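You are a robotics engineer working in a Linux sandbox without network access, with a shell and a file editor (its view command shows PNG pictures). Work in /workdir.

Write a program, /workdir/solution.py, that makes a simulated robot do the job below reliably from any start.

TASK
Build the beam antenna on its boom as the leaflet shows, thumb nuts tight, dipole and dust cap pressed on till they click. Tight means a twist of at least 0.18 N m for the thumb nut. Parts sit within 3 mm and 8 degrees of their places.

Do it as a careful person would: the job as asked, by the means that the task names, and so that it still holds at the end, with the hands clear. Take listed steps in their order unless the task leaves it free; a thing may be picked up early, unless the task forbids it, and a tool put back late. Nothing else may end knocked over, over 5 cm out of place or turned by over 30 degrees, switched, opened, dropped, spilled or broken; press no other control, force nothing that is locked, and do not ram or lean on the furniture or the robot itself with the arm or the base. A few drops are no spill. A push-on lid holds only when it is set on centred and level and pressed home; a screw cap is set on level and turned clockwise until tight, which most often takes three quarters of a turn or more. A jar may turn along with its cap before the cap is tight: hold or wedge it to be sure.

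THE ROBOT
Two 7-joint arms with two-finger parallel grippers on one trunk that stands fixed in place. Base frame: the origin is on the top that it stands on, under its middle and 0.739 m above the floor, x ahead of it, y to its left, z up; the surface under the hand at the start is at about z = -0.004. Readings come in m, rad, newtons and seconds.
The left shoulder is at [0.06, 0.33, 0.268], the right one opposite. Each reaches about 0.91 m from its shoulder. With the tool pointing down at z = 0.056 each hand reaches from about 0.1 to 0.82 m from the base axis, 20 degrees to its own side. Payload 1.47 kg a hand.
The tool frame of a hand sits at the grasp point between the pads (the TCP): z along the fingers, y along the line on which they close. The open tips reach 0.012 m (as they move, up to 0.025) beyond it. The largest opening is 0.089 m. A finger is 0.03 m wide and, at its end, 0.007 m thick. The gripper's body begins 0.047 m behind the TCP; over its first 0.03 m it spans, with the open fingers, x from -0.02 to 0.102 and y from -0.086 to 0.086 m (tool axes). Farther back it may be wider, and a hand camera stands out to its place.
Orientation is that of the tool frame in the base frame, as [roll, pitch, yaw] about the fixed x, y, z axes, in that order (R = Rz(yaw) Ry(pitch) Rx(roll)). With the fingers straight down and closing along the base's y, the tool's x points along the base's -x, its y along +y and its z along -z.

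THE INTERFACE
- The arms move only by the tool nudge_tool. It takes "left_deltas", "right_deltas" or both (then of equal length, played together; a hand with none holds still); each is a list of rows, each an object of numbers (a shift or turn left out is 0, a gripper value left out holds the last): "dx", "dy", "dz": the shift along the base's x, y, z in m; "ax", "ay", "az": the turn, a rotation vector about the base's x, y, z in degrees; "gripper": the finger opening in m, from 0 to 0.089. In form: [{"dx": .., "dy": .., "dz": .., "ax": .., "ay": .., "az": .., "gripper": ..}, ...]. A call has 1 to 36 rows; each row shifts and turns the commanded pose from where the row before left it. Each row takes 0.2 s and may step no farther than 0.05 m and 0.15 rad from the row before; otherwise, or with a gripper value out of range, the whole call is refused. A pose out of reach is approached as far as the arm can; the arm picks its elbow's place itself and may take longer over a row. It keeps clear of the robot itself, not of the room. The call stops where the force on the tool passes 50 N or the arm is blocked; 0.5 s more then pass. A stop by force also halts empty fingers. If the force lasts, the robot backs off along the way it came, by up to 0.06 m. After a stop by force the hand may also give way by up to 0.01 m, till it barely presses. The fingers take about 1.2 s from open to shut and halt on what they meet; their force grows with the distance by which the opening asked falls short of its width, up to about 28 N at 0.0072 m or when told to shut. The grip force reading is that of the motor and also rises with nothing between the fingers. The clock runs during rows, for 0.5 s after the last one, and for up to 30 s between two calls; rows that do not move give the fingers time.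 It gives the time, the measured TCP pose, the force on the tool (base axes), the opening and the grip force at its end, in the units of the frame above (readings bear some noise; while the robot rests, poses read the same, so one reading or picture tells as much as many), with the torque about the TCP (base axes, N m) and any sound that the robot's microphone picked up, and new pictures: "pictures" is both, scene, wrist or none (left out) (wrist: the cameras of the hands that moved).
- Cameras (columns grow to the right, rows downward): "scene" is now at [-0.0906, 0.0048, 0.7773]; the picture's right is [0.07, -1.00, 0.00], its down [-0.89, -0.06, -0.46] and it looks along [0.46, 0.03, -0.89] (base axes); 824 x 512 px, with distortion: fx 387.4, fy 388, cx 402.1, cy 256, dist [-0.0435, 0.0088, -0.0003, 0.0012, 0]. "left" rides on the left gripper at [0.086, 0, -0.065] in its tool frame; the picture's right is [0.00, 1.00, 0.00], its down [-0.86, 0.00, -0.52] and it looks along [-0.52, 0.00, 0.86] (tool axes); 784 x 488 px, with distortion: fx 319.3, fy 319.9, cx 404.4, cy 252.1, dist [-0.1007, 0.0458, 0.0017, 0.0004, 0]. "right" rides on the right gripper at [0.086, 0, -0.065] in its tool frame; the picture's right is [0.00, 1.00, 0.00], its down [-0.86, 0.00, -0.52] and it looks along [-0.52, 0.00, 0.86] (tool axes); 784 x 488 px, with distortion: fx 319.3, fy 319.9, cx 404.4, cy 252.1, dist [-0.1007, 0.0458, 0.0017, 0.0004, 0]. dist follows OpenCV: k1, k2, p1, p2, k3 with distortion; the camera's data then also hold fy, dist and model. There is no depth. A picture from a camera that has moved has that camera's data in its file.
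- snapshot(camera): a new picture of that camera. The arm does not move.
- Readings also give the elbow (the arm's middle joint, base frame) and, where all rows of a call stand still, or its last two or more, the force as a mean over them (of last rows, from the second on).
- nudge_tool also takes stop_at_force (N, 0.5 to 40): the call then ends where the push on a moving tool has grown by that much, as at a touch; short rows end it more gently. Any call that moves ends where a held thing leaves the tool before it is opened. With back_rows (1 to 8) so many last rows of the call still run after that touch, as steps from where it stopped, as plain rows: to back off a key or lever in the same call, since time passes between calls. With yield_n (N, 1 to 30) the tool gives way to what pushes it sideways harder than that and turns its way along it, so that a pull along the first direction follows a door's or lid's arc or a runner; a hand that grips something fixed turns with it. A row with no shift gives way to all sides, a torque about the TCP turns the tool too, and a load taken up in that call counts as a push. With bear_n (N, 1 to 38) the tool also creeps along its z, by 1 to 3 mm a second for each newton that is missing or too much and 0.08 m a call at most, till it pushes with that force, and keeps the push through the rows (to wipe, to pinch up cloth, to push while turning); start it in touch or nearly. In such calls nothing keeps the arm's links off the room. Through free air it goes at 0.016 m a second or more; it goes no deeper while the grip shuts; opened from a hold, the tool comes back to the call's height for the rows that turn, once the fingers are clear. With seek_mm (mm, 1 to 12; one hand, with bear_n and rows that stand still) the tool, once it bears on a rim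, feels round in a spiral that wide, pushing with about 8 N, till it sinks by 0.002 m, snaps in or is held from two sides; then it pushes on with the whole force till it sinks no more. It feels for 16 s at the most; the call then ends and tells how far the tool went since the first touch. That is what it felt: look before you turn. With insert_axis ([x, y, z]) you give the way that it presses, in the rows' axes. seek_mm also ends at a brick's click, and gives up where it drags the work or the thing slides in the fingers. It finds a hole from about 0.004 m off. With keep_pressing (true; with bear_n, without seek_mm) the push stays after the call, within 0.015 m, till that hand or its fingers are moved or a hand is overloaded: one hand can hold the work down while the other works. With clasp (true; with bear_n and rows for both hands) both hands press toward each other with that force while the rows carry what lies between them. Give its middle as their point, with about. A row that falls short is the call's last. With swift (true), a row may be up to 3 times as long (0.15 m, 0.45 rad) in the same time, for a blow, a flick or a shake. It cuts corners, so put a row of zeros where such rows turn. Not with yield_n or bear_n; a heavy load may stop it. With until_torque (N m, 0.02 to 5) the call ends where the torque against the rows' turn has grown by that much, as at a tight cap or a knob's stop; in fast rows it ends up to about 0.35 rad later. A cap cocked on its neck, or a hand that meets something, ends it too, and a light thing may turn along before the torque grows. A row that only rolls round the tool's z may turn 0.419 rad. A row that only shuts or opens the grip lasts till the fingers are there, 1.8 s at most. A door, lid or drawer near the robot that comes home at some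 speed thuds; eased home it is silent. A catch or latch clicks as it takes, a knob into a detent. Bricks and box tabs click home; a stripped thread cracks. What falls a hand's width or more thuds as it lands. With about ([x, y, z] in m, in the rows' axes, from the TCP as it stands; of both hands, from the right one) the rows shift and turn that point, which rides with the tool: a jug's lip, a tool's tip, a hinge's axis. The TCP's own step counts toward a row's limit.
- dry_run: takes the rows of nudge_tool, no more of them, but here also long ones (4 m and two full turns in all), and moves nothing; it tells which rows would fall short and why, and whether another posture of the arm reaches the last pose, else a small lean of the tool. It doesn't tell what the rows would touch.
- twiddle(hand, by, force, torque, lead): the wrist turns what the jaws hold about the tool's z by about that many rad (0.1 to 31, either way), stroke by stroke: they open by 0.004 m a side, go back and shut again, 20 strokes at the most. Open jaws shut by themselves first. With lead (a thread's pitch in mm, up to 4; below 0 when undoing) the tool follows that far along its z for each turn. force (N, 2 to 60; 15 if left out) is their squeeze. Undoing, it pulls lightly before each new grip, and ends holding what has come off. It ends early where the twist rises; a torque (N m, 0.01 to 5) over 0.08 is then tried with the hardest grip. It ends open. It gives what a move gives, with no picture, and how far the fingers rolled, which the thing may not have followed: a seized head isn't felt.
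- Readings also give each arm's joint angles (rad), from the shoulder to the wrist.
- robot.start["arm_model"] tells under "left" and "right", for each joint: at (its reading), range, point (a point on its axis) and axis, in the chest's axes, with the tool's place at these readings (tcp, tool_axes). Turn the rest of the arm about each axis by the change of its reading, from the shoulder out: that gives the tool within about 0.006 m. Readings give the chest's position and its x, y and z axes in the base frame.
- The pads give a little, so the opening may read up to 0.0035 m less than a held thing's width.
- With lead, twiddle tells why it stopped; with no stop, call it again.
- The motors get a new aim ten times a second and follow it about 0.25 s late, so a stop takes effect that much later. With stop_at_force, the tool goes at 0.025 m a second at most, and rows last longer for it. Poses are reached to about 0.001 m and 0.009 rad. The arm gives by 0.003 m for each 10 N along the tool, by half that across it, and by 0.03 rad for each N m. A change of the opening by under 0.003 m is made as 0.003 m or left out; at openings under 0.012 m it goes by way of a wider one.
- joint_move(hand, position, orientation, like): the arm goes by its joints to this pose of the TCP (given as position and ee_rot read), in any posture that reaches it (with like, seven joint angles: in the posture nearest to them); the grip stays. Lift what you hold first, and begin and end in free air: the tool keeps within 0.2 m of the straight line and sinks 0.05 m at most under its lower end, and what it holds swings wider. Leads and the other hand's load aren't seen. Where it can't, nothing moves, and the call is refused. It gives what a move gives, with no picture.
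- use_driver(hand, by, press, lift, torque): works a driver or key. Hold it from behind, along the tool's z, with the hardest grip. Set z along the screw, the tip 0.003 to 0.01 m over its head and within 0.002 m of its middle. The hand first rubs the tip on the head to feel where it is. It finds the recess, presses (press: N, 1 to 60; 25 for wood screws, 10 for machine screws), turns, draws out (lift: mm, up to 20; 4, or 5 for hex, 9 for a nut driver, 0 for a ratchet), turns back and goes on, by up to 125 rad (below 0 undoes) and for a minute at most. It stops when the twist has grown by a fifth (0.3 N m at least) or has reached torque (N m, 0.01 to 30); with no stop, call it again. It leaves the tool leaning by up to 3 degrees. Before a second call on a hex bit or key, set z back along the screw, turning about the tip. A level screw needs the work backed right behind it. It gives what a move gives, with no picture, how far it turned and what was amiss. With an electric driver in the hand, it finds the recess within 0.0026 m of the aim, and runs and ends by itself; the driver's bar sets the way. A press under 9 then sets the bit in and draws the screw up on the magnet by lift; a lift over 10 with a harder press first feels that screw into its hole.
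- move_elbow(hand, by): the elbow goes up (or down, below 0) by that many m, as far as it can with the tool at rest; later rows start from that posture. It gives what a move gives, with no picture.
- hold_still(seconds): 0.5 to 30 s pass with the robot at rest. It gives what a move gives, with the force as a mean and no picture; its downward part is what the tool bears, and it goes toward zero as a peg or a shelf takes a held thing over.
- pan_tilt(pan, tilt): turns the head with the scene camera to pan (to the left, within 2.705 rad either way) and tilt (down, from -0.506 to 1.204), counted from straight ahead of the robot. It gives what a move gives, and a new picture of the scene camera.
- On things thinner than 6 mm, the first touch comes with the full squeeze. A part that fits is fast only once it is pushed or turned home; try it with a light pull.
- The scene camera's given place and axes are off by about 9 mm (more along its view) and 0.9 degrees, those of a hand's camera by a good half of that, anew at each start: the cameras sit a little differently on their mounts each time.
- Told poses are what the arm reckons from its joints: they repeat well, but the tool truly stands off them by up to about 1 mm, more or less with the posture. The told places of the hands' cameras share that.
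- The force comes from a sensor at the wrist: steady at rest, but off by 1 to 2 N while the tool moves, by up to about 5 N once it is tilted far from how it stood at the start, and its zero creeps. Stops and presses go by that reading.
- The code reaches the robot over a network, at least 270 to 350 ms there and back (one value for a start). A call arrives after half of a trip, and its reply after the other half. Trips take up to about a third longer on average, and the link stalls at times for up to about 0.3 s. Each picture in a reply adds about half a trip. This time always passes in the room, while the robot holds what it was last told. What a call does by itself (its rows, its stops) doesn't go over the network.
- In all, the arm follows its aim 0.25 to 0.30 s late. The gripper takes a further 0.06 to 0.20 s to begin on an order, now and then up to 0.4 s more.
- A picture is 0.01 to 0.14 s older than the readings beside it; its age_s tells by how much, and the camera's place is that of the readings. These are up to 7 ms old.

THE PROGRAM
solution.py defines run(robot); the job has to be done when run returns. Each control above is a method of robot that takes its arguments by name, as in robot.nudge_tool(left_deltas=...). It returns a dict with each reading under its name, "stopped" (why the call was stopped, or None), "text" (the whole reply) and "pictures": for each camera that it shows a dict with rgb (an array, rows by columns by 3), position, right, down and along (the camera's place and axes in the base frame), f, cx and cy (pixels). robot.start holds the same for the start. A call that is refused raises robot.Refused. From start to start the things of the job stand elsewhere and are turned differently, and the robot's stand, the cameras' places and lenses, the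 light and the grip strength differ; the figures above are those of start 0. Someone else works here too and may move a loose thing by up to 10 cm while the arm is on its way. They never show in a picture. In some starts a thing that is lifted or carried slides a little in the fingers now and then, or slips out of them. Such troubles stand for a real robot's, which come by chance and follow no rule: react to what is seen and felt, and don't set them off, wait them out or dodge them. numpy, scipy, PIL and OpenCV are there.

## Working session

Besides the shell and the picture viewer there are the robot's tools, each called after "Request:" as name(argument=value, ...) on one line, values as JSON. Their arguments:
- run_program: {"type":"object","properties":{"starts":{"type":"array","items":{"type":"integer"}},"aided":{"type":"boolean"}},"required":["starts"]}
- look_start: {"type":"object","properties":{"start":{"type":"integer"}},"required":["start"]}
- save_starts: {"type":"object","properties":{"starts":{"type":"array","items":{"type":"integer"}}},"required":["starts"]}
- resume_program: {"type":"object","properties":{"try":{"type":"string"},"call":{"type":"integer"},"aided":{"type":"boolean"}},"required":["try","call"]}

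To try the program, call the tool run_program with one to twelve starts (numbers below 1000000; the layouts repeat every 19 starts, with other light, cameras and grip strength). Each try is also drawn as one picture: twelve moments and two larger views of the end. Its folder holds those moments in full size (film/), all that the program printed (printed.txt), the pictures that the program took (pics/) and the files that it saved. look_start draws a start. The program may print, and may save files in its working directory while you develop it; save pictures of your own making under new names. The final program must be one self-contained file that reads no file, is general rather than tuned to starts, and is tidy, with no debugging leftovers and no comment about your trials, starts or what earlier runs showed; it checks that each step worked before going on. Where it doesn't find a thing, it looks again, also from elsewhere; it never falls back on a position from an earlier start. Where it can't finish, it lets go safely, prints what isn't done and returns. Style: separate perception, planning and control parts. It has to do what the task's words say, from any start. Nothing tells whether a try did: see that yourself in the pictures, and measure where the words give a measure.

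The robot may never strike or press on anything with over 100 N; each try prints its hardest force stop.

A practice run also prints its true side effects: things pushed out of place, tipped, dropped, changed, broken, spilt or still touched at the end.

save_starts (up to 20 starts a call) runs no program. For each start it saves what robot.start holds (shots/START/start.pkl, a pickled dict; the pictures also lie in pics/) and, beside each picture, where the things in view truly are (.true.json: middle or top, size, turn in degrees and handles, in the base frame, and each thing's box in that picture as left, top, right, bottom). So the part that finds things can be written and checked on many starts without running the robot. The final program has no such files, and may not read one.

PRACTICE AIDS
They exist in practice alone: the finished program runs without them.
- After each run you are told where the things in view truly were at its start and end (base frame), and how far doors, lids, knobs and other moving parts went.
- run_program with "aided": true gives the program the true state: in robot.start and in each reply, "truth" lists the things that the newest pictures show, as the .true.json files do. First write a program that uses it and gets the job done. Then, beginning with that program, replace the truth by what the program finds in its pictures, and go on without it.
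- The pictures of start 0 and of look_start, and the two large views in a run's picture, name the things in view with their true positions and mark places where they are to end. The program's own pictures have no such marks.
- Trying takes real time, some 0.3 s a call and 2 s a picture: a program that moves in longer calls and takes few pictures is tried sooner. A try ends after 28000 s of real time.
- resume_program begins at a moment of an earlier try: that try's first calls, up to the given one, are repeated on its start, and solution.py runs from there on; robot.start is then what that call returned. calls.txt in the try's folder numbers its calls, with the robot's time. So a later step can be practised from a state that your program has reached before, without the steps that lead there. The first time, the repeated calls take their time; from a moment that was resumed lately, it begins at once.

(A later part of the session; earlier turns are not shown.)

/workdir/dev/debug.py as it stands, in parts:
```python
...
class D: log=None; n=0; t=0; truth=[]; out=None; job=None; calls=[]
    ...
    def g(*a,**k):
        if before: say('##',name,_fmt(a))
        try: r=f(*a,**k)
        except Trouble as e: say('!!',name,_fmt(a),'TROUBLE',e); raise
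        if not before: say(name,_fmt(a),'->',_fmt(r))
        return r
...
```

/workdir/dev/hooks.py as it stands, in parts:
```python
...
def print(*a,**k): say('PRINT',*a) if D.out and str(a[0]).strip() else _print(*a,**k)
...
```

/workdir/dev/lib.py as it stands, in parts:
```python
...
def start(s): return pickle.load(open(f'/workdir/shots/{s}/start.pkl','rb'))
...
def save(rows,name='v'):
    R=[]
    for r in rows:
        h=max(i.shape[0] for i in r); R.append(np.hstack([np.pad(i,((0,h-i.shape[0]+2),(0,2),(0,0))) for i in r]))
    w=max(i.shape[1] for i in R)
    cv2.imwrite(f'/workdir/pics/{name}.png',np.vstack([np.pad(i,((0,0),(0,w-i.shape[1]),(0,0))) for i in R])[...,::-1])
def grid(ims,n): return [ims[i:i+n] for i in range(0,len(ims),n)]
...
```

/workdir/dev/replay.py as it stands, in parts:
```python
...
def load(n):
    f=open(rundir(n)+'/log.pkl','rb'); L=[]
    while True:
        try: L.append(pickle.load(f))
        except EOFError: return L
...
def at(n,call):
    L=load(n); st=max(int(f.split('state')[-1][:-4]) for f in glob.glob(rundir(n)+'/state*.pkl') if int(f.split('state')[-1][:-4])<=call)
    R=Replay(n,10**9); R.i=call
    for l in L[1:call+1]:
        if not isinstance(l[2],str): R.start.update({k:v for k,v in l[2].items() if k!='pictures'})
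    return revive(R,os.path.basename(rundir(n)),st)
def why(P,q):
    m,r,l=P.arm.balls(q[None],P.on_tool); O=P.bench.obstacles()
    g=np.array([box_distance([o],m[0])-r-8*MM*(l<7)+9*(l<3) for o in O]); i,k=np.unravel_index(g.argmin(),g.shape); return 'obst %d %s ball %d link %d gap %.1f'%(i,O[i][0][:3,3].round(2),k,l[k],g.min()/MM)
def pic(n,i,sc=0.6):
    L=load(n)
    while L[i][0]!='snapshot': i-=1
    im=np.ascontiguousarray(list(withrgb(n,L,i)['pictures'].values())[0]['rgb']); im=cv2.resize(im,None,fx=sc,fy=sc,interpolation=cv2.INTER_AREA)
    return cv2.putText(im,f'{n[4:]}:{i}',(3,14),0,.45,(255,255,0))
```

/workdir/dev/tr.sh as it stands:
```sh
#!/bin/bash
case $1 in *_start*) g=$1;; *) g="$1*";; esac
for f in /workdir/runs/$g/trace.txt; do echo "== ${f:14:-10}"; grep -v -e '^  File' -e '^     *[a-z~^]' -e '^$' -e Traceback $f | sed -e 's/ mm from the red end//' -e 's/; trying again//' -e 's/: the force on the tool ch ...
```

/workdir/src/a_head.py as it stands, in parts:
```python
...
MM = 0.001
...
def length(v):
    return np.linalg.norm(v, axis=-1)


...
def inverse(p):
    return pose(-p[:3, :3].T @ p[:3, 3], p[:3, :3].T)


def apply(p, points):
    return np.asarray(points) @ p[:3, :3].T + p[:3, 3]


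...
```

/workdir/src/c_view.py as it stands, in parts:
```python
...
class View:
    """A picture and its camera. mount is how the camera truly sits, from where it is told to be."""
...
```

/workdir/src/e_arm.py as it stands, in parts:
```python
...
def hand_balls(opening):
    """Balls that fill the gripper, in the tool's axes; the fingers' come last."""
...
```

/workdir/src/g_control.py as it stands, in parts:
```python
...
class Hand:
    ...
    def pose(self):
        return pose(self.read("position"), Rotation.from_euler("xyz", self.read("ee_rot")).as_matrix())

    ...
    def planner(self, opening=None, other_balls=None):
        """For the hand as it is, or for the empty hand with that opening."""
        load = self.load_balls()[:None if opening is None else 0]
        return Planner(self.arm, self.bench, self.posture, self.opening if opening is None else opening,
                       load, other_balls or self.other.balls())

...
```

```bash
cd /workdir; cat src/d_find.py; cat dev/replay.py
```

```text
def brush(size):
    return cv2.getStructuringElement(cv2.MORPH_ELLIPSE, (size, size))


def ring(radius):
    return cv2.circle(np.zeros((2 * radius + 1,) * 2, np.uint8), (radius, radius), radius, 1)


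class TopView:
    """A view redrawn from straight above, with only what lies in the open."""

    CELL = 1.5 * MM

    def __init__(self, view, bench):
        self.view, self.level = view, bench.level
        self.frame = bench.frame @ pose([bench.X_RANGE[0], bench.Y_RANGE[0], 12 * MM])
        x, y = np.meshgrid(*[np.arange(0, high - low, self.CELL) for low, high in (bench.X_RANGE, bench.Y_RANGE)])
        points = apply(self.frame, np.stack([x, y, 0 * x], -1))
        pixels = view.project(points)
        steep = unit(view.eye - points)[..., 2] > 0.42
        furniture, dark, foot = [view.sample(pixels, mask) > 0 for mask in bench.masks(view)]
        self.open = view.shows(pixels) & steep & ~furniture
        self.bare, self.foot = self.open & ~dark, self.open & foot
        colours = view.sample(pixels)
        self.relative = colours / self._usual(colours[self.bare])
        grey = self.relative.mean(-1)
        ground = cv2.medianBlur(np.where(self.bare, np.clip(100 * grey, 60, 255), 100).astype(np.uint8), 55) / 100
        self.shade = grey / np.where(self.foot, self._usual(grey[self.foot]), ground)
        self.coloured = self.relative.max(-1) > 1.45 * self.relative.min(-1) + 0.08

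    @staticmethod
    def _usual(values):
        return np.maximum(np.median(values, 0), 0.01) if len(values) else 1.0

    def mask(self, colour):
        """Which cells have a part's colour, taken against the bench's own."""
        r, g, b = np.moveaxis(self.relative, -1, 0)
        if colour == "black":
            return (self.shade < 0.72) & ~self.coloured & (self.bare | self.foot)
        if colour == "white":
            return (self.shade > 1.25) & ~self.coloured & (g > 1.05)
        if colour == "brass":
            around = cv2.erode(self.shade, ring(5))
            glinting = (around > 1.15) & (around > self.shade + 0.3) & (cv2.erode(g, ring(5)) > 1.1)
            return (((g > 1.3 * b) & (r > 0.95 * g) & (r < 1.5 * g) & (r > 0.8) & (b > 0.22 * r))
                    | (cv2.dilate(glinting.astype(np.uint8), brush(15)) > 0))
        if colour == "orange":
            return (r > 1.6 * g) & (g > 1.2 * b) & (r > 0.6)
        if colour == "red":
            return (r > 2.6 * g) & (g < 1.5 * b + 0.08) & (r > 0.5)
        if colour == "gold":
            return (g > 2.2 * b) & (r > g) & (r < 1.8 * g) & (r > 0.8)
        if colour == "green":
            return (g > 1.6 * r) & (g > 1.3 * b) & (g > 0.4)
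        return (b > 1.8 * r) & (b > 1.3 * g) & (b > 0.5)

    def sees(self, point):
        """Whether a part at this place would show."""
        cell = apply(inverse(self.frame), self.view.on_level(self.view.project(point), self.frame[2, 3]))
        cells = cell[:2] / self.CELL + np.array([[(0, 0), (9, 0), (-9, 0), (0, 9), (0, -9)]])
        return self.view.sample(cells, self.bare.astype(np.uint8)).all()

    def spots(self, kind):
        """Patches that may be such a part: a level pose with y along the patch, and how well it suits, up to 1."""
        mask = (self.mask(kind.colour) & self.open).astype(np.uint8)
        slim = kind in ELEMENTS or kind is NUTS
        if kind is not DIPOLES:
            mask = cv2.morphologyEx(mask, cv2.MORPH_CLOSE, brush(13 if kind is CAPS else 7))
        solid = cv2.morphologyEx(mask, cv2.MORPH_OPEN, brush(3 if slim else 9))
        size = np.sort(np.ptp(kind.shape.pieces[0], axis=0))
        usual = 1.25 * size[1] * size[2] / self.CELL ** 2
        count, _, stats, middles = cv2.connectedComponentsWithStats(solid)
        found = []
        for share, middle in zip(stats[1:, cv2.CC_STAT_AREA] / usual, middles[1:]):
            if not 0.2 < share < 3:
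                continue
            angle, suits = self._longest_line(mask, middle) if kind.long else (0, self._plain_around(middle))
            suits = suits ** 3 * min(1.0, 1.5 * share, 1.7 / share) ** 2
            if middle[0] > mask.shape[1] - 0.07 / self.CELL:
                suits *= 0.2
            if suits > 0.03:
                place = self.frame @ pose([*middle * self.CELL, 0], turn((angle - np.pi / 2) * Z))
                place[:3, 3] = self.view.on_level(self.view.project(place[:3, 3]), self.level + (24 if kind.long else 10) * MM)
                found.append((place, suits))
        return found

    def _plain_around(self, middle):
        cells = middle + rod(np.zeros(3), Z, 0.025 / self.CELL)[None, :24, :2]
        return 1 - 0.6 * min(1.0, 2 * self.view.sample(cells, (self.coloured & self.open).astype(np.float32)).mean())

    def _longest_line(self, mask, middle):
        angles = np.arange(0, np.pi, 2 * DEG)
        steps = np.arange(-0.07, 0.07, self.CELL) / self.CELL
        lines = middle + steps[:, None] * np.c_[np.cos(angles), np.sin(angles)][:, None]
        filled = self.view.sample(lines, cv2.dilate(mask, brush(13)).astype(np.float32)).mean(1)
        smooth = sum((9 - abs(k)) * np.roll(filled, k) for k in range(-8, 9))
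        return angles[smooth.argmax()], filled.max()


def meeting_point(views, points, near):
    """Where the lines of sight to the points come closest to each other."""
    normal, push = 0.003 * np.eye(3), 0.003 * near
    for view, point in zip(views, points):
        sight = unit(point - view.eye)
        across = np.eye(3) - np.outer(sight, sight)
        normal, push = normal + across, push + across @ point
    return np.linalg.solve(normal, push)


def identify(views, kind, spot, bench):
    """The pose of the part near a spot, whichever way it lies, and how well the views bear it out."""
    def evidence(place):
        adrift = abs(bench.height_over(apply(place, kind.shape.corners)).min())
        return (edge_votes(views, kind.shape, place) - np.interp(adrift / MM, (1.5, 3.5), (0.4, 0.5))).sum()

    place = max((fit_resting(views, kind, spot, rest) for rest in kind.rests), key=evidence)
    if kind in ELEMENTS and place[2, 2] < 0:
        place = place @ pose(axes=turn(np.pi * Y))
    return place, support(views, kind.shape, place)


def fit_resting(views, kind, spot, rest):
    """The best pose of a part near a spot, if it lies in about this way."""
    upright = abs(rest[2, 2]) > 0.999
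    if kind.long or (upright and not kind.spins):
        angles = [0]
    else:
        angles = range(0, 180 if upright else 360, 30 if kind.spins else 45)
    slides = range(-36, 37, 9) if kind in ELEMENTS else (0,)
    tried = []
    for angle, slide, rise in itertools.product(angles, slides, (0, 4, -4) if len(angles) * len(slides) < 7 else (0,)):
        guess = spot @ pose(np.array([0, slide, rise]) * MM, turn(angle * DEG * Z) @ rest)
        tried.append(fit_pose(views, kind.shape, guess, leeway(6, (1, 1, 15), guess[:3, :3].T), (12, 9, 6, 4)))
    tried.sort(key=lambda place: -support(views, kind.shape, place))
    place, _ = best_fit(views, kind.shape, tried[:3], leeway(4, 8), (7, 5, 4, 3, 3, 2, 2))
    jogs = [shifted(place, 2.5 * MM * d) for d in (0 * Z, Z, -Z, X, -X, Y, -Y)]
    place, _ = best_fit(views, kind.shape, jogs, leeway(3, 5), (4, 3, 3, 2, 2))
    return refine(views, kind.shape, place)


def refine(views, shape, place):
    """A last fit of a lying part, which is taken to lie flat unless the views clearly say otherwise."""
    free, merit = best_fit(views, shape, [place], leeway(2, 4), (4, 3, 2, 2))
    flat = levelled(free)
    tilt = length(step_between(free, flat)[3:])
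    flat, flat_merit = best_fit(views, shape, [flat], leeway(2, (0.02, 0.02, 4), flat[:3, :3].T), (3, 2, 2))
    return flat if flat_merit > merit - (0.15 if tilt < 10 * DEG else 0) else free


def best_fit(views, shape, guesses, stiffness, reaches):
    """Of the fits from several guesses the one that the views bear out best, and how well."""
    places = [fit_pose(views, shape, guess, stiffness, reaches) for guess in guesses]
    merits = [support(views, shape, place) for place in places]
    return places[np.argmax(merits)], max(merits)


def find_in_hand(view, shape, tool, held):
    """A part's pose between the jaws, and how well the view bears it out; a slide has to show clearly."""
    axes = held[:3, :3].T
    place, merit = best_fit([view], shape, [tool @ held], leeway(0.1, 0.1, axes), (3, 2, 2))
    sight = unit(place[:3, 3] - view.eye)
    guesses = [tool @ shifted(held, np.array([x, 0, z]) * MM) for x in (-8, -4, 0, 4, 8) for z in (-3, 0, 3)]
    for swing, gain in ((0.2, 0.05), (5, 0.2)):
        slid, slid_merit = best_fit([view], shape, guesses, leeway((3, 0.1, 3), (0.1, swing, 0.1), axes), (6, 5, 4, 3, 2, 2))
        moved = slid[:3, 3] - apply(tool, held[:3, 3])
        change = length([length(np.cross(moved, sight)) / MM, moved @ sight / (3.5 * MM),
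                         angle_between(slid[:3, 2], place[:3, 2]) / (4 * DEG)])
        if slid_merit > merit + gain and change > 1:
            place, merit = slid, slid_merit
        if merit > 0.5:
            break
    return inverse(tool) @ place, merit
# from replay import *; R=play('012_start3', stop=call_no, exp=None)  -> runs current src against logged replies
from lib import *
import lib
exec(open('/workdir/dev/debug.py').read().replace('exec(HOOKS)',open('/workdir/dev/hooks.py').read()),lib.__dict__)
from lib import *
def rundir(n): return sorted(glob.glob(f'/workdir/runs/{n}'+('' if '_start' in n else '*')))[0]
def load(n):
    f=open(rundir(n)+'/log.pkl','rb'); L=[]
    while True:
        try: L.append(pickle.load(f))
        except EOFError: return L
def withrgb(n,L,i):
    ids=sorted({int(os.path.basename(f).split('_')[0]) for f in glob.glob(rundir(n)+'/pics/*.png')}); k=sum(1 for l in L[:i] if not isinstance(l[2],str) and l[2]['pictures'])
    r=dict(L[i][2]); r['pictures']={c:dict(p,rgb=cv2.imread(f'{rundir(n)}/pics/{ids[k]:03d}_{c}.png')[...,::-1]) for c,p in r['pictures'].items()}; return r
class Halt(BaseException): pass
class Replay:
    class Refused(Exception): pass
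    def __init__(s,n,stop): s.n=n; s.L=load(n); s.i=0; s.stop=stop; s.start=withrgb(n,s.L,0)
    def __getattr__(s,name):
        def f(**a):
            s.i+=1
            if s.i>=len(s.L) or s.i>s.stop: raise Halt('end')
            if s.L[s.i][0]!=name: raise Halt(f'diverged at {s.i}: {name} vs {s.L[s.i][0]}')
            if isinstance(s.L[s.i][2],str): raise s.Refused(s.L[s.i][2])
            return withrgb(s.n,s.L,s.i)
        return f
def play(n,stop=10**9,exp=None,quiet=0):
    if exp: exec(open(f'/workdir/dev/{exp}.py').read(),lib.__dict__)
    R=Replay(n,stop); D.n=0; frames={}
    say0=lib.say; lib.say=lambda *a: say0(*a) if D.n>=quiet else None
    try: lib.run(R)
    except Halt as e:
        print('HALT',e); tb=e.__traceback__
        while tb: frames[tb.tb_frame.f_code.co_name]=dict(tb.tb_frame.f_locals); tb=tb.tb_next
    lib.say=say0
    return D.job,frames
def state(n,call=None):
    fs=sorted(glob.glob(rundir(n)+'/state*.pkl'),key=lambda f:int(f.split('state')[-1][:-4]))
    if call is not None: fs=[f for f in fs if int(f.split('state')[-1][:-4])<=call] or fs[:1]
    return lib._U(open(fs[-1],'rb')).load()
class Shot:
    """hand view at snapshot call i, with tool pose, opening and truth"""
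    def __init__(s,n,i,L=None):
        L=L or load(n); S=state(n,i); r=withrgb(n,L,i); s.side=side=list(r['pictures'])[0]
        H=S[2 if side=='left' else 3]; s.boom=H['boom']; s.view=View(r['pictures'][side],H['mount']); s.truth=r.get('truth',[])
        j=i
        while isinstance(L[j][2],str) or side+'_position' not in L[j][2]: j-=1
        q=L[j][2]; s.tool=pose(q[side+'_position'],Rotation.from_euler('xyz',q[side+'_ee_rot']).as_matrix()); s.opening=q[side+'_opening']
        s.view.blocked=s.view.silhouette([c*MM for c,_ in finger_pieces(s.opening)],s.tool,4)
    def true(s,name):
        x=min([x for x in s.truth if x['name'].endswith(name)],key=lambda x:length(x['centre']-s.tool[:3,3])); return pose(x['centre'],turn(x['yaw']*DEG*Z)),x['tilt']
def recs(n):
    f=open(rundir(n)+'/rec.pkl','rb'); R=[]
    while True:
        try: R.append(lib._U(f).load())
        except EOFError: return R
def tpose(x): return pose(x['centre'],turn(x['yaw']*DEG*Z)@turn((np.pi if x['tilt']>170 else 0)*X))
def at(n,call):
    L=load(n); st=max(int(f.split('state')[-1][:-4]) for f in glob.glob(rundir(n)+'/state*.pkl') if int(f.split('state')[-1][:-4])<=call)
    R=Replay(n,10**9); R.i=call
    for l in L[1:call+1]:
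        if not isinstance(l[2],str): R.start.update({k:v for k,v in l[2].items() if k!='pictures'})
    return revive(R,os.path.basename(rundir(n)),st)
def why(P,q):
    m,r,l=P.arm.balls(q[None],P.on_tool); O=P.bench.obstacles()
    g=np.array([box_distance([o],m[0])-r-8*MM*(l<7)+9*(l<3) for o in O]); i,k=np.unravel_index(g.argmin(),g.shape); return 'obst %d %s ball %d link %d gap %.1f'%(i,O[i][0][:3,3].round(2),k,l[k],g.min()/MM)
def pic(n,i,sc=0.6):
    L=load(n)
    while L[i][0]!='snapshot': i-=1
    im=np.ascontiguousarray(list(withrgb(n,L,i)['pictures'].values())[0]['rgb']); im=cv2.resize(im,None,fx=sc,fy=sc,interpolation=cv2.INTER_AREA)
    return cv2.putText(im,f'{n[4:]}:{i}',(3,14),0,.45,(255,255,0))
```

```bash
cd /workdir/dev; cat > calls.py <<'E'
import sys
from replay import *
n,a,b=sys.argv[1],int(sys.argv[2]),int(sys.argv[3]); L=load(n)
for i in range(a,b+1):
    name,A,r=L[i]
    if isinstance(r,str): print(i,name,r[:80]); continue
    h=A.get('hand') or ('left' if 'left_deltas' in A else 'right' if 'right_deltas' in A else None)
    if h is None: print(i,name); continue
    d=A.get(h+'_deltas',[]); s={k:sum(x.get(k,0) for x in d) for k in('dx','dy','dz','ax','ay','az','gripper')}
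    s=' '.join('%s%.1f'%(k[:2],v*(1 if k[0]=='a' else 1000)) for k,v in s.items() if abs(v)>1e-9)
    print(i,name[:5],s,'|',(np.array(r[h+'_position'])*1000).round(1),'F',r.get(h+'_mean force',r[h+'_force']),'o%.1f'%(r[h+'_opening']*1000),(r.get('stopped') or '')[:30],r.get('heard') or '')
E
python calls.py 019_start37 324 340; W=150 ./tr.sh 019_start37 60 225 | awk '/ miss /{m++; if(m>4) next} !/ miss /{m=0} {print}'
```

```text
324 nudge dy2.0 | [352.2  32.1 127. ] F [0.08, 0.14, -0.87] o12.1  
325 nudge  | [352.2  32.1 127. ] F [0.07, 0.13, -0.87] o12.1  
326 nudge dz-2.0 | [352.2  32.1 124.6] F [-0.03, 0.12, -0.87] o12.1  
327 nudge dz-2.0 | [352.   32.1 123.5] F [0.03, 0.06, -0.74] o12.1  
328 nudge dz-2.0 | [352.1  32.2 121.2] F [-0.02, -0.01, -0.74] o12.1  
329 nudge dz-2.0 | [351.9  31.9 119.1] F [0.03, 0.01, -0.85] o12.1  
330 nudge dz-2.0 | [352.2  32.2 116.6] F [-0.01, 0.0, -0.81] o12.1  
331 nudge  | [352.2  32.1 116.7] F [-0.03, -0.01, -0.81] o12.1  
332 nudge dz-2.0 | [352.2  32.1 115.5] F [-0.04, 0.0, -0.86] o12.1  
333 nudge dz-2.0 | [352.2  31.8 112.8] F [0.04, 0.07, -0.83] o12.1  
334 nudge dz-2.0 | [352.3  31.9 111.7] F [-0.04, 0.02, -0.76] o12.1  
335 nudge dz-2.0 | [352.3  32.1 109.8] F [-1.74, 1.62, 5.7] o12.1 stopped in row 3 (left hand):  
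336 nudge dz1.0 | [352.5  32.  110.9] F [0.23, -0.07, -0.81] o12.1  
337 nudge gr24.0 | [352.5  32.  110.9] F [0.25, -0.09, -0.54] o24.0  
338 nudge dx0.2 dy-0.1 dz45.0 | [352.3  32.1 156.1] F [-0.1, 0.2, -0.7] o24.0  
339 hold_still
340 snapshot
== 019_start37
 63 110 identify saddle [155.2 60.4 10.7 | -0.0 0.0 -101.6] 0.77 err [ 0.2 -0.6 -0.3] yaw 79.0 tilt 0
 63 110 take left grip(w24 lean0 c0.5) slant 0 spare 16
 77 134 inspect [ 0. -0. -0.] sup 0.81 open 24.0 err [-0.2 -0.5 -0.2] yaw 78.0 tilt 0
 82 142 inspect [ 0. 0. -0.] sup 0.82 open 24.0 err [-0.3 -0.7 -0.3] yaw 81.0 tilt 0
 89 154 hole: part [-0.3 -0.3 19.5] seen [ 0.2 -0.1 0. ] cam [0. 1. 0.] F [ 0.1 -0. -0.1]
104 175 on_seat 0.3 err [ 0.8 0.1 -0. ] yaw 81.0 tilt 0
104 175 ## build saddle 186
112 188 identify saddle [236.4 15.6 10.2 | 0.0 0.0 -1.7] 0.72 err [-0.6 -0.4 -0.8] yaw 179.0 tilt 0
112 188 take left grip(w24 lean0 c0.5) slant 0 spare 16
126 213 inspect [0.1 0.1 0. ] sup 0.77 open 24.0 err [ 0. -0.2 -0.3] yaw 179.0 tilt 0
132 222 inspect [ 0. 0. -0.] sup 0.80 open 24.0 err [-0.5 -0.2 -0.8] yaw 81.0 tilt 0
140 236 hole: part [-0.1 -0. 20.7] seen [ 0.1 0.3 -0.1] cam [-0. 1. -0.] F [ 0. -0.1 -0.1]
152 253 on_seat -0.2 err [-0.4 -0.2 -0.6] yaw 81.0 tilt 0
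152 253 ## build saddle 271
159 268 identify saddle [135.4 -240.3 11.0 | -0.0 -0.0 -89.2] 0.67 err [ 0.4 -0.3 0. ] yaw 91.0 tilt 0
159 268 take right grip(w30 lean30 c3.3) slant 30 spare 16
171 288 inspect [ 0. -0. -0.] sup 0.81 open 29.9 err [ 0.4 -0.4 -0. ] yaw 91.0 tilt 0
176 296 inspect [ 0. 0. -0.] sup 0.91 open 29.9 err [-0.4 -0.4 -0.4] yaw 81.0 tilt 0
182 306 hole: part [ 0.2 -0.1 21.4] seen [ 0.2 0.2 -0. ] cam [-0.9 -0. -0.5] F [ 0. 0.1 -0.2]
194 324 on_seat 0.4 err [-0.1 -0.4 -0.6] yaw 81.0 tilt 0
194 324 ## build saddle 356
203 340 identify saddle [480.3 -277.4 14.1 | 19.8 -0.4 145.9] 0.52 err [ 0.3 -0.4 -0.9] yaw 145.0 tilt 18
207 351 identify saddle [480.4 -277.2 13.5 | -18.6 -0.7 -34.3] 0.51 err [ 0.4 -0.2 -1.5] yaw 145.0 tilt 18
211 358 identify saddle [480.5 -276.9 14.4 | 19.0 2.5 146.0] 0.48 err [ 0.5 0.1 -0.6] yaw 145.0 tilt 18
215 370 identify saddle [480.6 -277.4 13.7 | 18.5 0.7 145.7] 0.60 err [ 0.6 -0.4 -1.3] yaw 145.0 tilt 18
215 370 take right grip(w24 lean30 c3.1) slant 12 spare 16
```

```bash
cd /workdir/dev; W=150 ./tr.sh 019_start37 489 625 | grep -v 'stops so far'; python calls.py 019_start37 552 568; python - <<'E'
from replay import *
n='019_start37'
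save(grid([pic(n,i,0.55) for i in (504,522,543,548,573,594)],3))
E
```

```text
== 019_start37
489 962 on_seat 0.2 err [-0.4 -0. -0.5] yaw 148.0 tilt 0
489 962 ## build thumb nut 186
499 980 identify thumb nut [445.0 -77.1 7.5 | 0.0 0.0 86.7] 0.82 err [ 0. -0.1 0.5] yaw -152.0 tilt 0
499 980 take right grip(w26 lean0 c0.5) slant 0 spare 16
508 999 PRINT the fingers met something beside the thumb nut
517 1012 identify thumb nut [445.0 -77.1 7.1 | 0.0 0.0 78.9] 0.84 err [-0. -0.1 0.1] yaw -152.0 tilt 0
517 1012 take right grip(w26 lean0 c1.4) slant 0 spare 16
526 1035 PRINT the fingers met something beside the thumb nut
536 1050 identify thumb nut [444.8 -77.2 6.9 | 0.0 0.0 84.8] 0.82 err [-0.2 -0.2 -0.1] yaw -152.0 tilt 0
536 1050 take right grip(w26 lean0 c2.5) slant 0 spare 16
548 1070 inspect SLID [ 0.9 3.1 -0. ] sup 0.71 open 25.2 err [ 0.3 -0.2 1. ] yaw -153.0 tilt 0
553 1077 inspect [-0. -0. 0.] sup 0.74 open 25.2 err [ 0.6 -0. 0.5] yaw -127.0 tilt 0
564 1096 PRINT the thumb nut does not go down
573 1115 EMPTY thumb nut [353.5 32.2 9.3 | 0.0 0.0 0.0]
581 1132 identify thumb nut [249.2 -362.6 14.9 | 0.0 0.0 26.2] 0.90 err [ 0.2 0.4 -0.1] yaw -167.0 tilt 0
581 1132 take right grip(w26 lean30 c3.3) slant 30 spare 16
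594 1153 inspect SLID [-2.2 3.3 -1.4] sup 0.72 open 25.2 err [-1. 2.3 -1.2] yaw -169.0 tilt 0
599 1163 inspect [-0. -0. -0.] sup 0.29 open 25.2 err [-1.7 1.8 -1. ] yaw -143.0 tilt 1
616 1189 hole: part [ 0.7 1.6 -4.6] seen [-0.5 -0.4 -0. ] cam [ 0.4 0.8 -0.5] F [ 4.9 1. -16.9]
619 1193 on_seat None err [-0.5 -0.3 -6.7] yaw -144.0 tilt 0
621 1198 PRINT the thumb nut 186 does not show on its stud
623 1199 on_seat None err [-0.5 -0.3 -6.7] yaw -144.0 tilt 0
623 1199 ## near_seat right thumb nut 186 mm f
552 hold_still
553 snapshot
554 nudge dz-12.0 ax-0.5 | [351.9  31.7 135.3] F [0.05, -0.2, -0.55] o25.2  
555 nudge  | [351.8  31.8 135.3] F [-0.01, -0.23, -0.52] o25.2  
556 nudge dx-1.0 dy-5.0 | [350.9  26.9 134.9] F [0.0, 0.0, -0.5] o25.2  
557 nudge dz-2.0 | [350.7  27.3 132.9] F [0.0, -0.23, -0.53] o25.2  
558 nudge dz-2.0 | [350.9  27.5 132.4] F [-0.01, -0.11, 0.94] o25.2  
559 nudge dz-2.0 | [350.9  27.5 132.4] F [-1.82, -2.28, 6.58] o25.2  
560 nudge dx1.0 dy5.0 dz6.0 | [351.8  32.2 135. ] F [0.01, -0.19, -0.58] o25.2  
561 nudge dz-2.0 | [352.   32.  133.5] F [0.02, -0.27, -0.66] o25.2  
562 nudge dz-2.0 | [352.6  32.7 133.2] F [0.17, 0.18, 1.52] o16.0 stopped in row 3 (right hand): 
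563 hold_still
564 nudge gr34.0 | [352.7  32.8 133.2] F [-0.1, -0.18, 0.02] o34.0  
565 joint  | [ 445.  -333.6  242.3] F [0.2, -0.2, -0.3] o34.0  
566 joint  | [ 232.8 -547.4  312.5] F [0.3, 0.0, -0.3] o34.0  
567 nudge gr89.0 | [232.9 547.3 311.8] F [-0.04, 0.29, -0.73] o88.7  
568 joint  | [241.6  35.7 136.4] F [-0.1, 0.4, -0.7] o88.7  
```

View /workdir/pics/v.png

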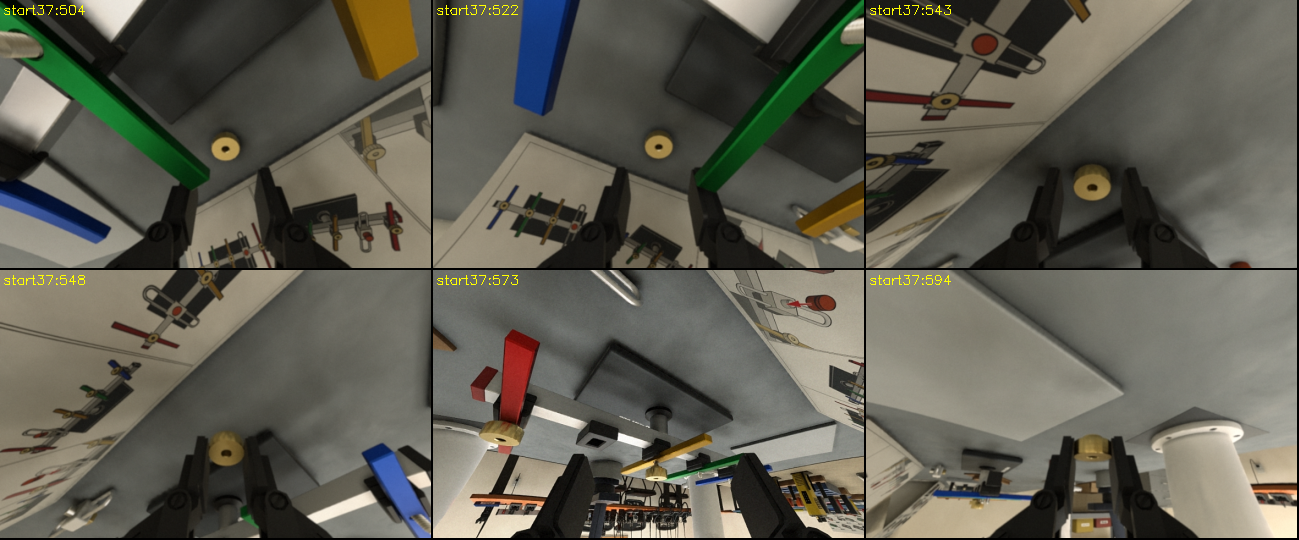

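```bash
cd /workdir/dev; sed -n '/^def hand_balls/,/^class /p;/FINGER_BALLS/p' ../src/e_arm.py; python - <<'E'
from replay import *
n='019_start37'
for c in (505,523):
    J=at(n,c); h=J.hands[1]; T=h.pose; B=hand_balls(h.opening)
    for s in J.scout.bench.built:
        if s.kind.long:
            P=apply(inverse(T)@h.boom@s.place,s.kind.shape.points); g=length(P[:,None]-B[:,:3])-B[:,3]
            i,k=np.unravel_index(g.argmin(),g.shape); print(c,s.name[:10],'gap %.1f'%(g.min()/MM),P[i]/MM,B[k]/MM)
    print(why(h.planner(),h.posture),h.opening)
E
python calls.py 019_start37 505 505;python calls.py 019_start37 523 523
```

```text
def hand_balls(opening):
    """Balls that fill the gripper, in the tool's axes; the fingers' come last."""
    half, tip = opening / MM / 2, tip_reach(opening) / MM
    balls = chain((0, -14, -122), (0, 14, -122), 38, 2) + chain((0, -24, -95), (0, 24, -95), 30, 3)
    balls += chain((0, -30, -68), (0, 30, -68), 22, 3) + chain((-48, 0, -112), (-48, 0, -92), 20, 2)
    balls += [[91, 0, -73, 20], [65, 0, -90, 12], [45, 0, -102, 12]]
    for side in (1, -1):
        balls += [[0, side * (half + 28), tip - 72, 14], [0, side * (half + 13), tip - 55, 18],
                  [0, side * (half / 2 + 42), tip / 2 - 85, 12]]
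    for side in (1, -1):
        balls += chain((0, side * (half + 7), tip - 14), (0, side * (half + 7), tip - 36), 7, 3)
        for back in (3.5, 15, 30):
            balls += chain((-12, side * (half + 3.5), tip - back), (12, side * (half + 3.5), tip - back), 3.5, 3)
        balls += [[x, side * (half + y), tip - 1, 1] for x in (-14, 14) for y in (1, 6.5)]
    return np.array(balls) * MM


FINGER_BALLS = 32
FINGER_BALLS = 32


class Arm:
505 red elemen gap 165.8 [209.78 141.78 -55.7 ] [ 91.   0. -73.  20.]
505 gold eleme gap 14.4 [109.53  23.56 -56.06] [ 91.   0. -73.  20.]
505 green elem gap 9.7 [ 26.29 -17.61 -55.37] [  0. -30. -68.  22.]
505 blue eleme gap 18.9 [-18.23 -76.21 -49.53] [  0.   -48.85 -47.99  14.  ]
obst 42 [ 0.45 -0.08  0.01] ball 64 link 7 gap 2.6 0.0417
523 red elemen gap 185.3 [-91.04 226.7  -56.37] [  0.    52.5  -73.01  12.  ]
523 gold eleme gap 30.9 [-16.83  90.64 -48.74] [  0.    49.   -48.03  14.  ]
523 green elem gap 2.8 [ 21.07  26.42 -55.44] [  0.  30. -68.  22.]
523 blue eleme gap 13.3 [104.87 -24.35 -55.1 ] [ 91.   0. -73.  20.]
obst 27 [ 0.34 -0.05  0.08] ball 48 link 7 gap 3.2 0.042
505 nudge dx-0.2 dy-0.1 dz-50.7 ax-0.1 ay-0.0 az0.0 | [444.9 -77.3  30.8] F [-0.8, 0.3, 1.1] o41.7 stopped in row 11 (right hand) 
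523 nudge dx-0.1 dy-0.2 dz-51.0 ax-0.2 ay0.0 az0.2 | [444.6 -77.2  31.9] F [-0.1, -0.4, 0.9] o42.0 stopped in row 11 (right hand) 
```

```bash
cd /workdir/dev; python - <<'E'
from replay import *
ims=[]
for n,c in (('019_start36',730),('019_start27',686)):
    L=load(n); k=[i for i in range(c,c+20) if L[i][0]=='snapshot' and 'right' in L[i][2]['pictures']][0]
    ims.append(pic(n,k,0.8))
for s in (0,5):
    S=start(s); v=View(S['pictures']['scene']); im=np.ascontiguousarray(S['pictures']['scene']['rgb'])
    ims.append(cv2.resize(im[0:195,240:554],(627,390),interpolation=cv2.INTER_CUBIC))
save(grid(ims,2))
n='019_start37'
for c in (505,523):
    J=at(n,c); h=J.hands[1]; T=h.pose
    for s in J.scout.bench.built:
        if s.kind.long: print(c,s.name[:5],(apply(inverse(T)@h.boom@s.place,[[0,y,0.004] for y in (-0.075,0.075)])/MM).round(0).tolist())
E
```

```text
505 red e [[300.0, 74.0, -55.0], [185.0, 170.0, -56.0]]
505 gold  [[201.0, -45.0, -56.0], [86.0, 51.0, -56.0]]
505 green [[146.0, -110.0, -56.0], [31.0, -14.0, -56.0]]
505 blue  [[91.0, -175.0, -56.0], [-24.0, -79.0, -57.0]]
523 red e [[45.0, 305.0, -56.0], [-88.0, 235.0, -56.0]]
523 gold  [[117.0, 168.0, -56.0], [-15.0, 98.0, -56.0]]
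523 green [[157.0, 93.0, -55.0], [24.0, 23.0, -55.0]]
523 blue  [[197.0, 18.0, -55.0], [64.0, -52.0, -55.0]]
```

View /workdir/pics/v.png

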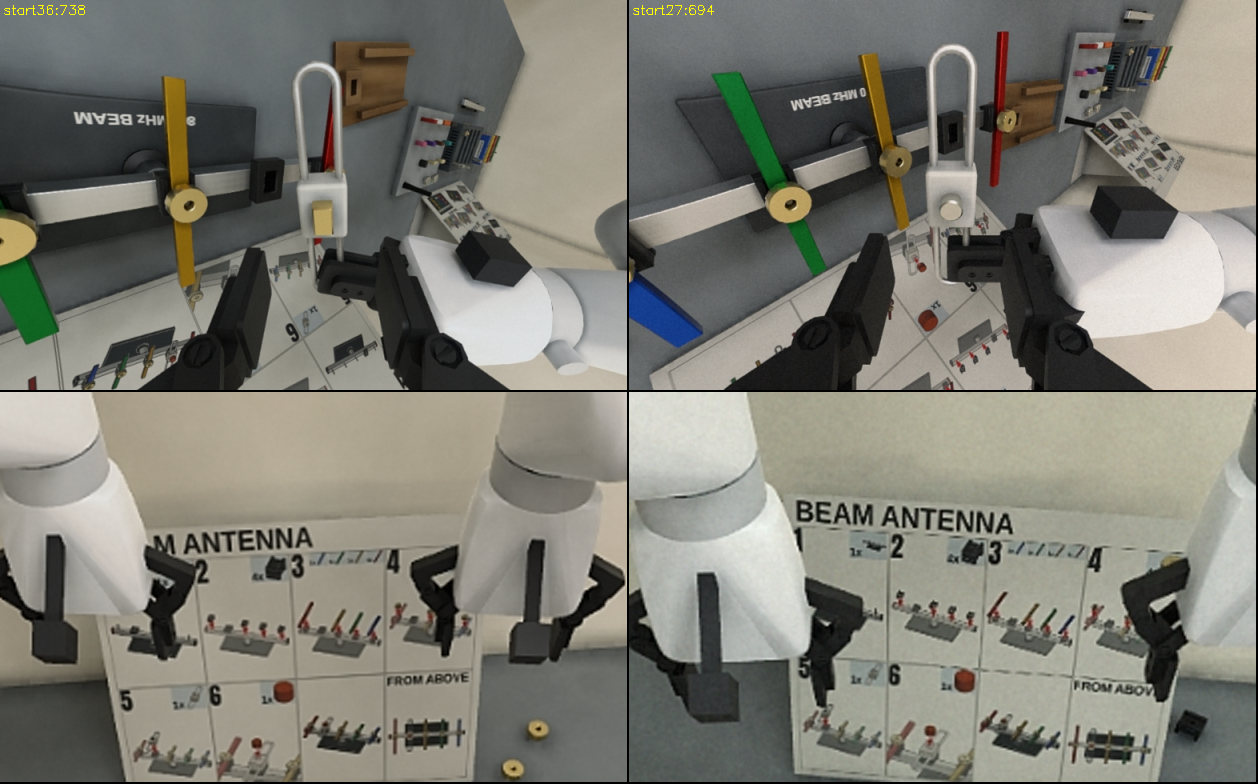

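```bash
cd /workdir/dev; python - <<'E'
from replay import *
n='019_start37'; L=load(n)
for c in (505,523):
    J=at(n,c); h=J.hands[1]; R=h.pose[:3,:3]
    f=np.array(L[c][2]['right_force'])-L[c-2][2]['right_force']; t=np.array(L[c][2]['right_wrist_torque'])-L[c-2][2]['right_wrist_torque']
    f,t=R.T@f,R.T@t; print(f,t*1000,np.cross(f,t)/(f@f)/MM); print(L[c][2]['stopped'])
E
```

```text
[ 0.63 -0.25 -1.4 ] [15.77 27.37 20.05] [ 13.78 -14.36   8.77]
stopped in row 11 (right hand): the force on the tool changed by as much as was asked; the commanded pose now lies on the row's line, as far along as the tool got
[-0.15 -0.16 -1.2 ] [-32.07  31.11 -10.18] [26.18 24.77 -6.75]
stopped in row 11 (right hand): the force on the tool changed by as much as was asked; the commanded pose now lies on the row's line, as far along as the tool got
```

```bash
cd /workdir/dev; cat ../src/c_view.py | sed -n 1,150p; cat hooks.py | head -70
```

```text
# ======================================================================
# Perception
# ======================================================================

class View:
    """A picture and its camera. mount is how the camera truly sits, from where it is told to be."""

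    def __init__(self, picture, mount=np.eye(4)):
        self.rgb = cv2.GaussianBlur(np.asarray(picture["rgb"], np.float32), (0, 0), 0.7)
        axes = np.stack([picture["right"], picture["down"], picture["along"]], 1)
        self.told = pose(picture["position"], turn(turn_vector(axes)))
        self.pose = self.told @ mount
        self.focal = np.array([picture["f"], picture.get("fy", picture["f"])])
        self.centre = np.array([picture["cx"], picture["cy"]])
        self.dist = np.asarray(picture.get("dist", np.zeros(5)), float)
        self.blocked = np.zeros(self.rgb.shape[:2], np.uint8)

    @property
    def eye(self):
        return self.pose[:3, 3]

    def _distort(self, xy):
        k1, k2, p1, p2, k3 = self.dist
        x, y = xy[..., 0], xy[..., 1]
        r2 = np.minimum(x * x + y * y, 3.0)
        gain = 1 + r2 * (k1 + r2 * (k2 + r2 * k3))
        return np.stack([x * gain + 2 * p1 * x * y + p2 * (r2 + 2 * x * x),
                         y * gain + 2 * p2 * x * y + p1 * (r2 + 2 * y * y)], -1)

    def project(self, points):
        seen = (np.asarray(points) - self.eye) @ self.pose[:3, :3]
        xy = np.clip(seen[..., :2] / np.maximum(seen[..., 2:], 0.005), -8, 8)
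        return self._distort(xy) * self.focal + self.centre

    def ray(self, pixels):
        goal = (np.asarray(pixels, float) - self.centre) / self.focal
        xy = goal.copy()
        for _ in range(12):
            xy += 0.8 * (goal - self._distort(xy))
        return unit(np.concatenate([xy, np.ones_like(xy[..., :1])], -1)) @ self.pose[:3, :3].T

    def on_level(self, pixels, height):
        """Where the pixels' rays reach that height."""
        ray = self.ray(pixels)
        return self.eye + ray * (height - self.eye[2]) / np.minimum(ray[..., 2:], -1e-3)

    def shows(self, pixels, margin=3):
        """Which pixels lie in the picture and are not covered."""
        size = np.array(self.blocked.shape[::-1])
        inside = ((pixels >= margin) & (pixels < size - 1 - margin)).all(-1)
        at = np.clip(np.round(pixels), 0, size - 1).astype(int)
        return inside & (self.blocked[at[..., 1], at[..., 0]] == 0)

    def sample(self, pixels, image=None):
        pixels = np.asarray(pixels, np.float32)
        return cv2.remap(self.rgb if image is None else image, pixels[..., 0], pixels[..., 1],
                         cv2.INTER_LINEAR, borderMode=cv2.BORDER_REPLICATE)

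    def silhouette(self, pieces, place, grow=0):
        """Mask of the pixels that convex pieces cover."""
        mask = np.zeros_like(self.blocked)
        for piece in pieces:
            points = apply(place, piece)
            points = points[unit(points - self.eye) @ self.pose[:3, 2] > 0.15]
            if len(points) < 3:
                continue
            rim = cv2.convexHull(np.round(16 * self.project(points)).astype(np.int32))
            cv2.fillConvexPoly(mask, rim, 1, shift=4)
            if grow:
                cv2.polylines(mask, [rim], True, 1, 2 * grow, shift=4)
        return mask

    def cover(self, middles, radii):
        """Marks what lies behind these balls as covered."""
        rings = [rod(m, m + MM * unit(m - self.eye), 1.15 * r, 10) for m, r in zip(middles, radii) if r > 0.01]
        self.blocked |= self.silhouette(rings, np.eye(4))


class Edges:
    """A shape's outline in one view, and how far from it the picture has matching edges."""

    def __init__(self, view, shape, place, reach):
        index, out = shape.outline(place, view.eye)
        points = apply(place, shape.points[index])
        pixels = view.project(points)
        keep = view.shows(pixels)
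        index, out, self.points, self.pixels = index[keep], out[keep], points[keep], pixels[keep]
        slopes = np.stack([view.project(self.points + 1e-4 * d) - self.pixels for d in (X, Y, Z)], 2) / 1e-4
        along = np.einsum("nij,nj->ni", slopes, shape.along[index] @ place[:3, :3].T)
        away = np.einsum("nij,nj->ni", slopes, out @ place[:3, :3].T)
        self.normal = unit(along[:, ::-1] * [1, -1])
        self.normal *= np.sign((self.normal * away).sum(1))[:, None]
        self.slope = np.einsum("ni,nij->nj", self.normal, slopes)
        self.miss, self.strength = np.zeros((2, len(index)))
        if len(index):
            self._search(view, shape.tint[index], reach)

    def _search(self, view, tint, reach):
        offsets = np.arange(-2 * reach - 2, 2 * reach + 3) / 2
        colours = view.sample(self.pixels[:, None] + offsets[:, None] * self.normal[:, None])
        profile = np.einsum("nsc,nc->ns", colours, tint)
        fall, offsets = profile[:, :-2] - profile[:, 2:], offsets[1:-1]
        peaks = (fall[:, 1:-1] >= fall[:, :-2]) & (fall[:, 1:-1] > fall[:, 2:])
        merit = peaks * np.sqrt(np.maximum(fall[:, 1:-1], 0)) / (1 + (offsets[1:-1] / reach) ** 2)
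        best, rows = merit.argmax(1) + 1, np.arange(len(fall))
        before, top, after = fall[rows, best - 1], fall[rows, best], fall[rows, best + 1]
        self.miss = offsets[best] + np.clip(0.25 * (after - before) / np.maximum(2 * top - before - after, 1e-6), -0.25, 0.25)
        self.strength = np.clip((merit.max(1) ** 2 - 2.0) / 6.0, 0, 1)

    def weights(self, reach):
        return self.strength / (1 + (self.miss / (0.35 * reach)) ** 2) / (0.5 * reach) ** 2

    def by_step(self, frame):
        """How the outline moves for a small step of all its points in the axes of frame."""
        axes = frame[:3, :3]
        return np.c_[self.slope @ axes, np.cross(self.points - frame[:3, 3], self.slope) @ axes]


def leeway(shifts, turns, axes=np.eye(3)):
    """Stiffness of a guess that may be off by so many mm along, and degrees about, the axes."""
    spread = np.r_[np.broadcast_to(shifts, 3) * MM, np.broadcast_to(turns, 3) * DEG]
    both = np.kron(np.eye(2), axes)
    return both / spread ** 2 @ both.T


def fit_pose(views, shape, guess, stiffness, reaches=(8, 8, 5, 5, 3, 3, 2, 2)):
    """Moves a shape from the guess onto its edges in the views, searching so many pixels in each round."""
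    place = guess
    for reach in reaches:
        normal, push = stiffness.copy(), -stiffness @ step_between(guess, place)
        for view in views:
            edges = Edges(view, shape, place, reach)
            slope = edges.by_step(place)
            weighted = slope.T * edges.weights(reach)
            normal += weighted @ slope
            push += weighted @ edges.miss
        place = stepped(place, np.linalg.solve(normal, push))
    return place


def edge_votes(views, shape, place):
    found = [Edges(view, shape, place, 3) for view in views]
    return np.concatenate([e.strength * np.exp(-(e.miss / 1.5) ** 2) for e in found])


def support(views, shape, place):
    """The share of a shape's outline that the views bear out."""
    votes = edge_votes(views, shape, place)
KINDS=[SADDLES,NUTS,CAPS,DIPOLES]+ELEMENTS
def wrapm(owner,name):
    def deco(g):
        f=getattr(owner,name) if owner else globals()[name]
        h=lambda *a,**k: g(f,*a,**k)
        if owner: setattr(owner,name,staticmethod(h) if isinstance(owner.__dict__[name],staticmethod) else h)
        else: globals()[name]=h
    return deco
_print=print
def print(*a,**k): say('PRINT',*a) if D.out and str(a[0]).strip() else _print(*a,**k)
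@wrapm(Job,'__init__')
def _(f,self,robot): f(self,robot); D.job=self
@wrapm(None,'calibrate')
def _(f,views,*a): r=f(views,*a); say('calibrate',_fmt(r),'%.2f'%support(views,BOOM,r[1])); return r
for o,n in ((Handler,'put_down'),(Handler,'pass_on'),(Fitter,'press_home'),(Scout,'find_boom_again'),(Scout,'near_seat')): trace(o,n,True)
@wrapm(None,'identify')
def _(f,views,kind,spot,bench):
    p,m=f(views,kind,spot,bench); record('identify',kind,[getattr(v,'n',0) for v in views],spot,p); say('identify',kind.name,show(p),'%.2f'%m,true_near(kind,p)); return p,m
@wrapm(Hand,'view')
def _(f,self): v=f(self); v.n=D.n; return v
@wrapm(Scout,'examine')
def _(f,self,hand,kind,spot):
    r=f(self,hand,kind,spot)
    if not r: say('EMPTY',kind.name,show(spot))
    return r
@wrapm(Scout,'on_seat')
def _(f,self,hand,seat):
    r=f(self,hand,seat); say('on_seat',None if r is None else round(r/MM,1),true_near(seat.kind,shifted(hand.boom@seat.place,(r or 0)*Z))); return r
@wrapm(Handler,'_take')
def _(f,self,hand,kind,place,views,grip,opening,start):
    say('take',hand.side,_fmt(grip),'slant %.0f'%(angle_between((place@grip.tool)[:3,2],-Z)/DEG),'spare %.0f'%((opening-grip.width)/MM)); return f(self,hand,kind,place,views,grip,opening,start)
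def record(*a):
    if D.log: _P(open('rec.pkl','ab')).dump((D.n,)+a)
@wrapm(Handler,'inspect')
def _(f,self,hand):
    b=hand.held; v=f(self,hand); record('inspect',hand.kind,b,hand.held)
    d=np.r_[(hand.held[:3,3]-b[:3,3])/MM,turn_vector(hand.held[:3,:3]@b[:3,:3].T)/DEG][[0,2,4]]
    say('inspect'+' SLID'*bool(abs(d).max()>1),d.round(1),'sup %.2f'%support([v],hand.kind.shape,hand.part),'open %.1f'%(hand.opening/MM),true_near(hand.kind,hand.part)); return v
@wrapm(Scout,'boom_in')
def _(f,self,hand,view,seat):
    r=f(self,hand,view,seat); D.seen=r
    if r is None: say('BOOM not seen')
    return r
@wrapm(Fitter,'_find_hole')
def _(f,self,hand,seat,*a):
    r=f(self,hand,seat,*a); S=hand.boom@seat.place
    say('hole: part',(apply(inverse(S),hand.part[:3,3])/MM).round(1),'seen',(apply(inverse(S),(D.seen@seat.place)[:3,3])/MM).round(1),'cam',(S[:3,:3].T@hand.pose[:3,0]).round(1),'F',r.round(1)); return r
@wrapm(HoleSearch,'missed')
def _(f,self,aim,at,push): say('   miss',aim/MM,(at/MM).round(1),push.round(1)); f(self,aim,at,push)
class _P(pickle.Pickler):
    def persistent_id(s,o):
        if isinstance(o,Kind): return ('K',KINDS.index(o))
        if isinstance(o,Seat): return ('S',SEATS.index(o))
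        if isinstance(o,Sighting): return ('G',(KINDS.index(o.kind),o.place.tolist(),float(o.votes)))
        if isinstance(o,(Hand,Link,Bench,Arm,View,Scout,Handler,Fitter)): return ('X',0)
class _U(pickle.Unpickler):
    def persistent_load(s,p): return KINDS[p[1]] if p[0]=='K' else SEATS[p[1]] if p[0]=='S' else Sighting(KINDS[p[1][0]],np.array(p[1][1]),p[1][2]) if p[0]=='G' else Ellipsis
def _objs(j): return [j.scout,j.scout.bench,*j.hands]
def dump(job):
    if D.log: _P(open('state%d.pkl'%D.n,'wb')).dump([dict(o.__dict__) for o in _objs(job)])
@wrapm(Job,'build')
def _(f,self,seat): say('## build',seat.name); dump(self); return f(self,seat)
def revive(robot,run,call):
    d='/workdir/runs/'+run; S=_U(open(f'{d}/state{call}.pkl','rb')).load(); D.n=call
    class F: start=dict(pickle.load(open('/workdir/shots/0/start.pkl','rb'))); Refused=robot.Refused
    j=Job(F); j.link.robot=robot; j.link.readings.update(robot.start)
    j.scout.bench=Bench(S[1]['boom'],S[1]['shoulders'])
    for o,st in zip(_objs(j),S): o.__dict__.update({k:v for k,v in st.items() if v is not Ellipsis and k!='hands'})
    for h in j.hands: h.bench=j.scout.bench; h.arm=Arm(robot.start['arm_model'][h.side],np.array(j.link.readings['chest position']))
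    j.handler=Handler(j.scout); j.fitter=Fitter(j.scout,j.handler)
```

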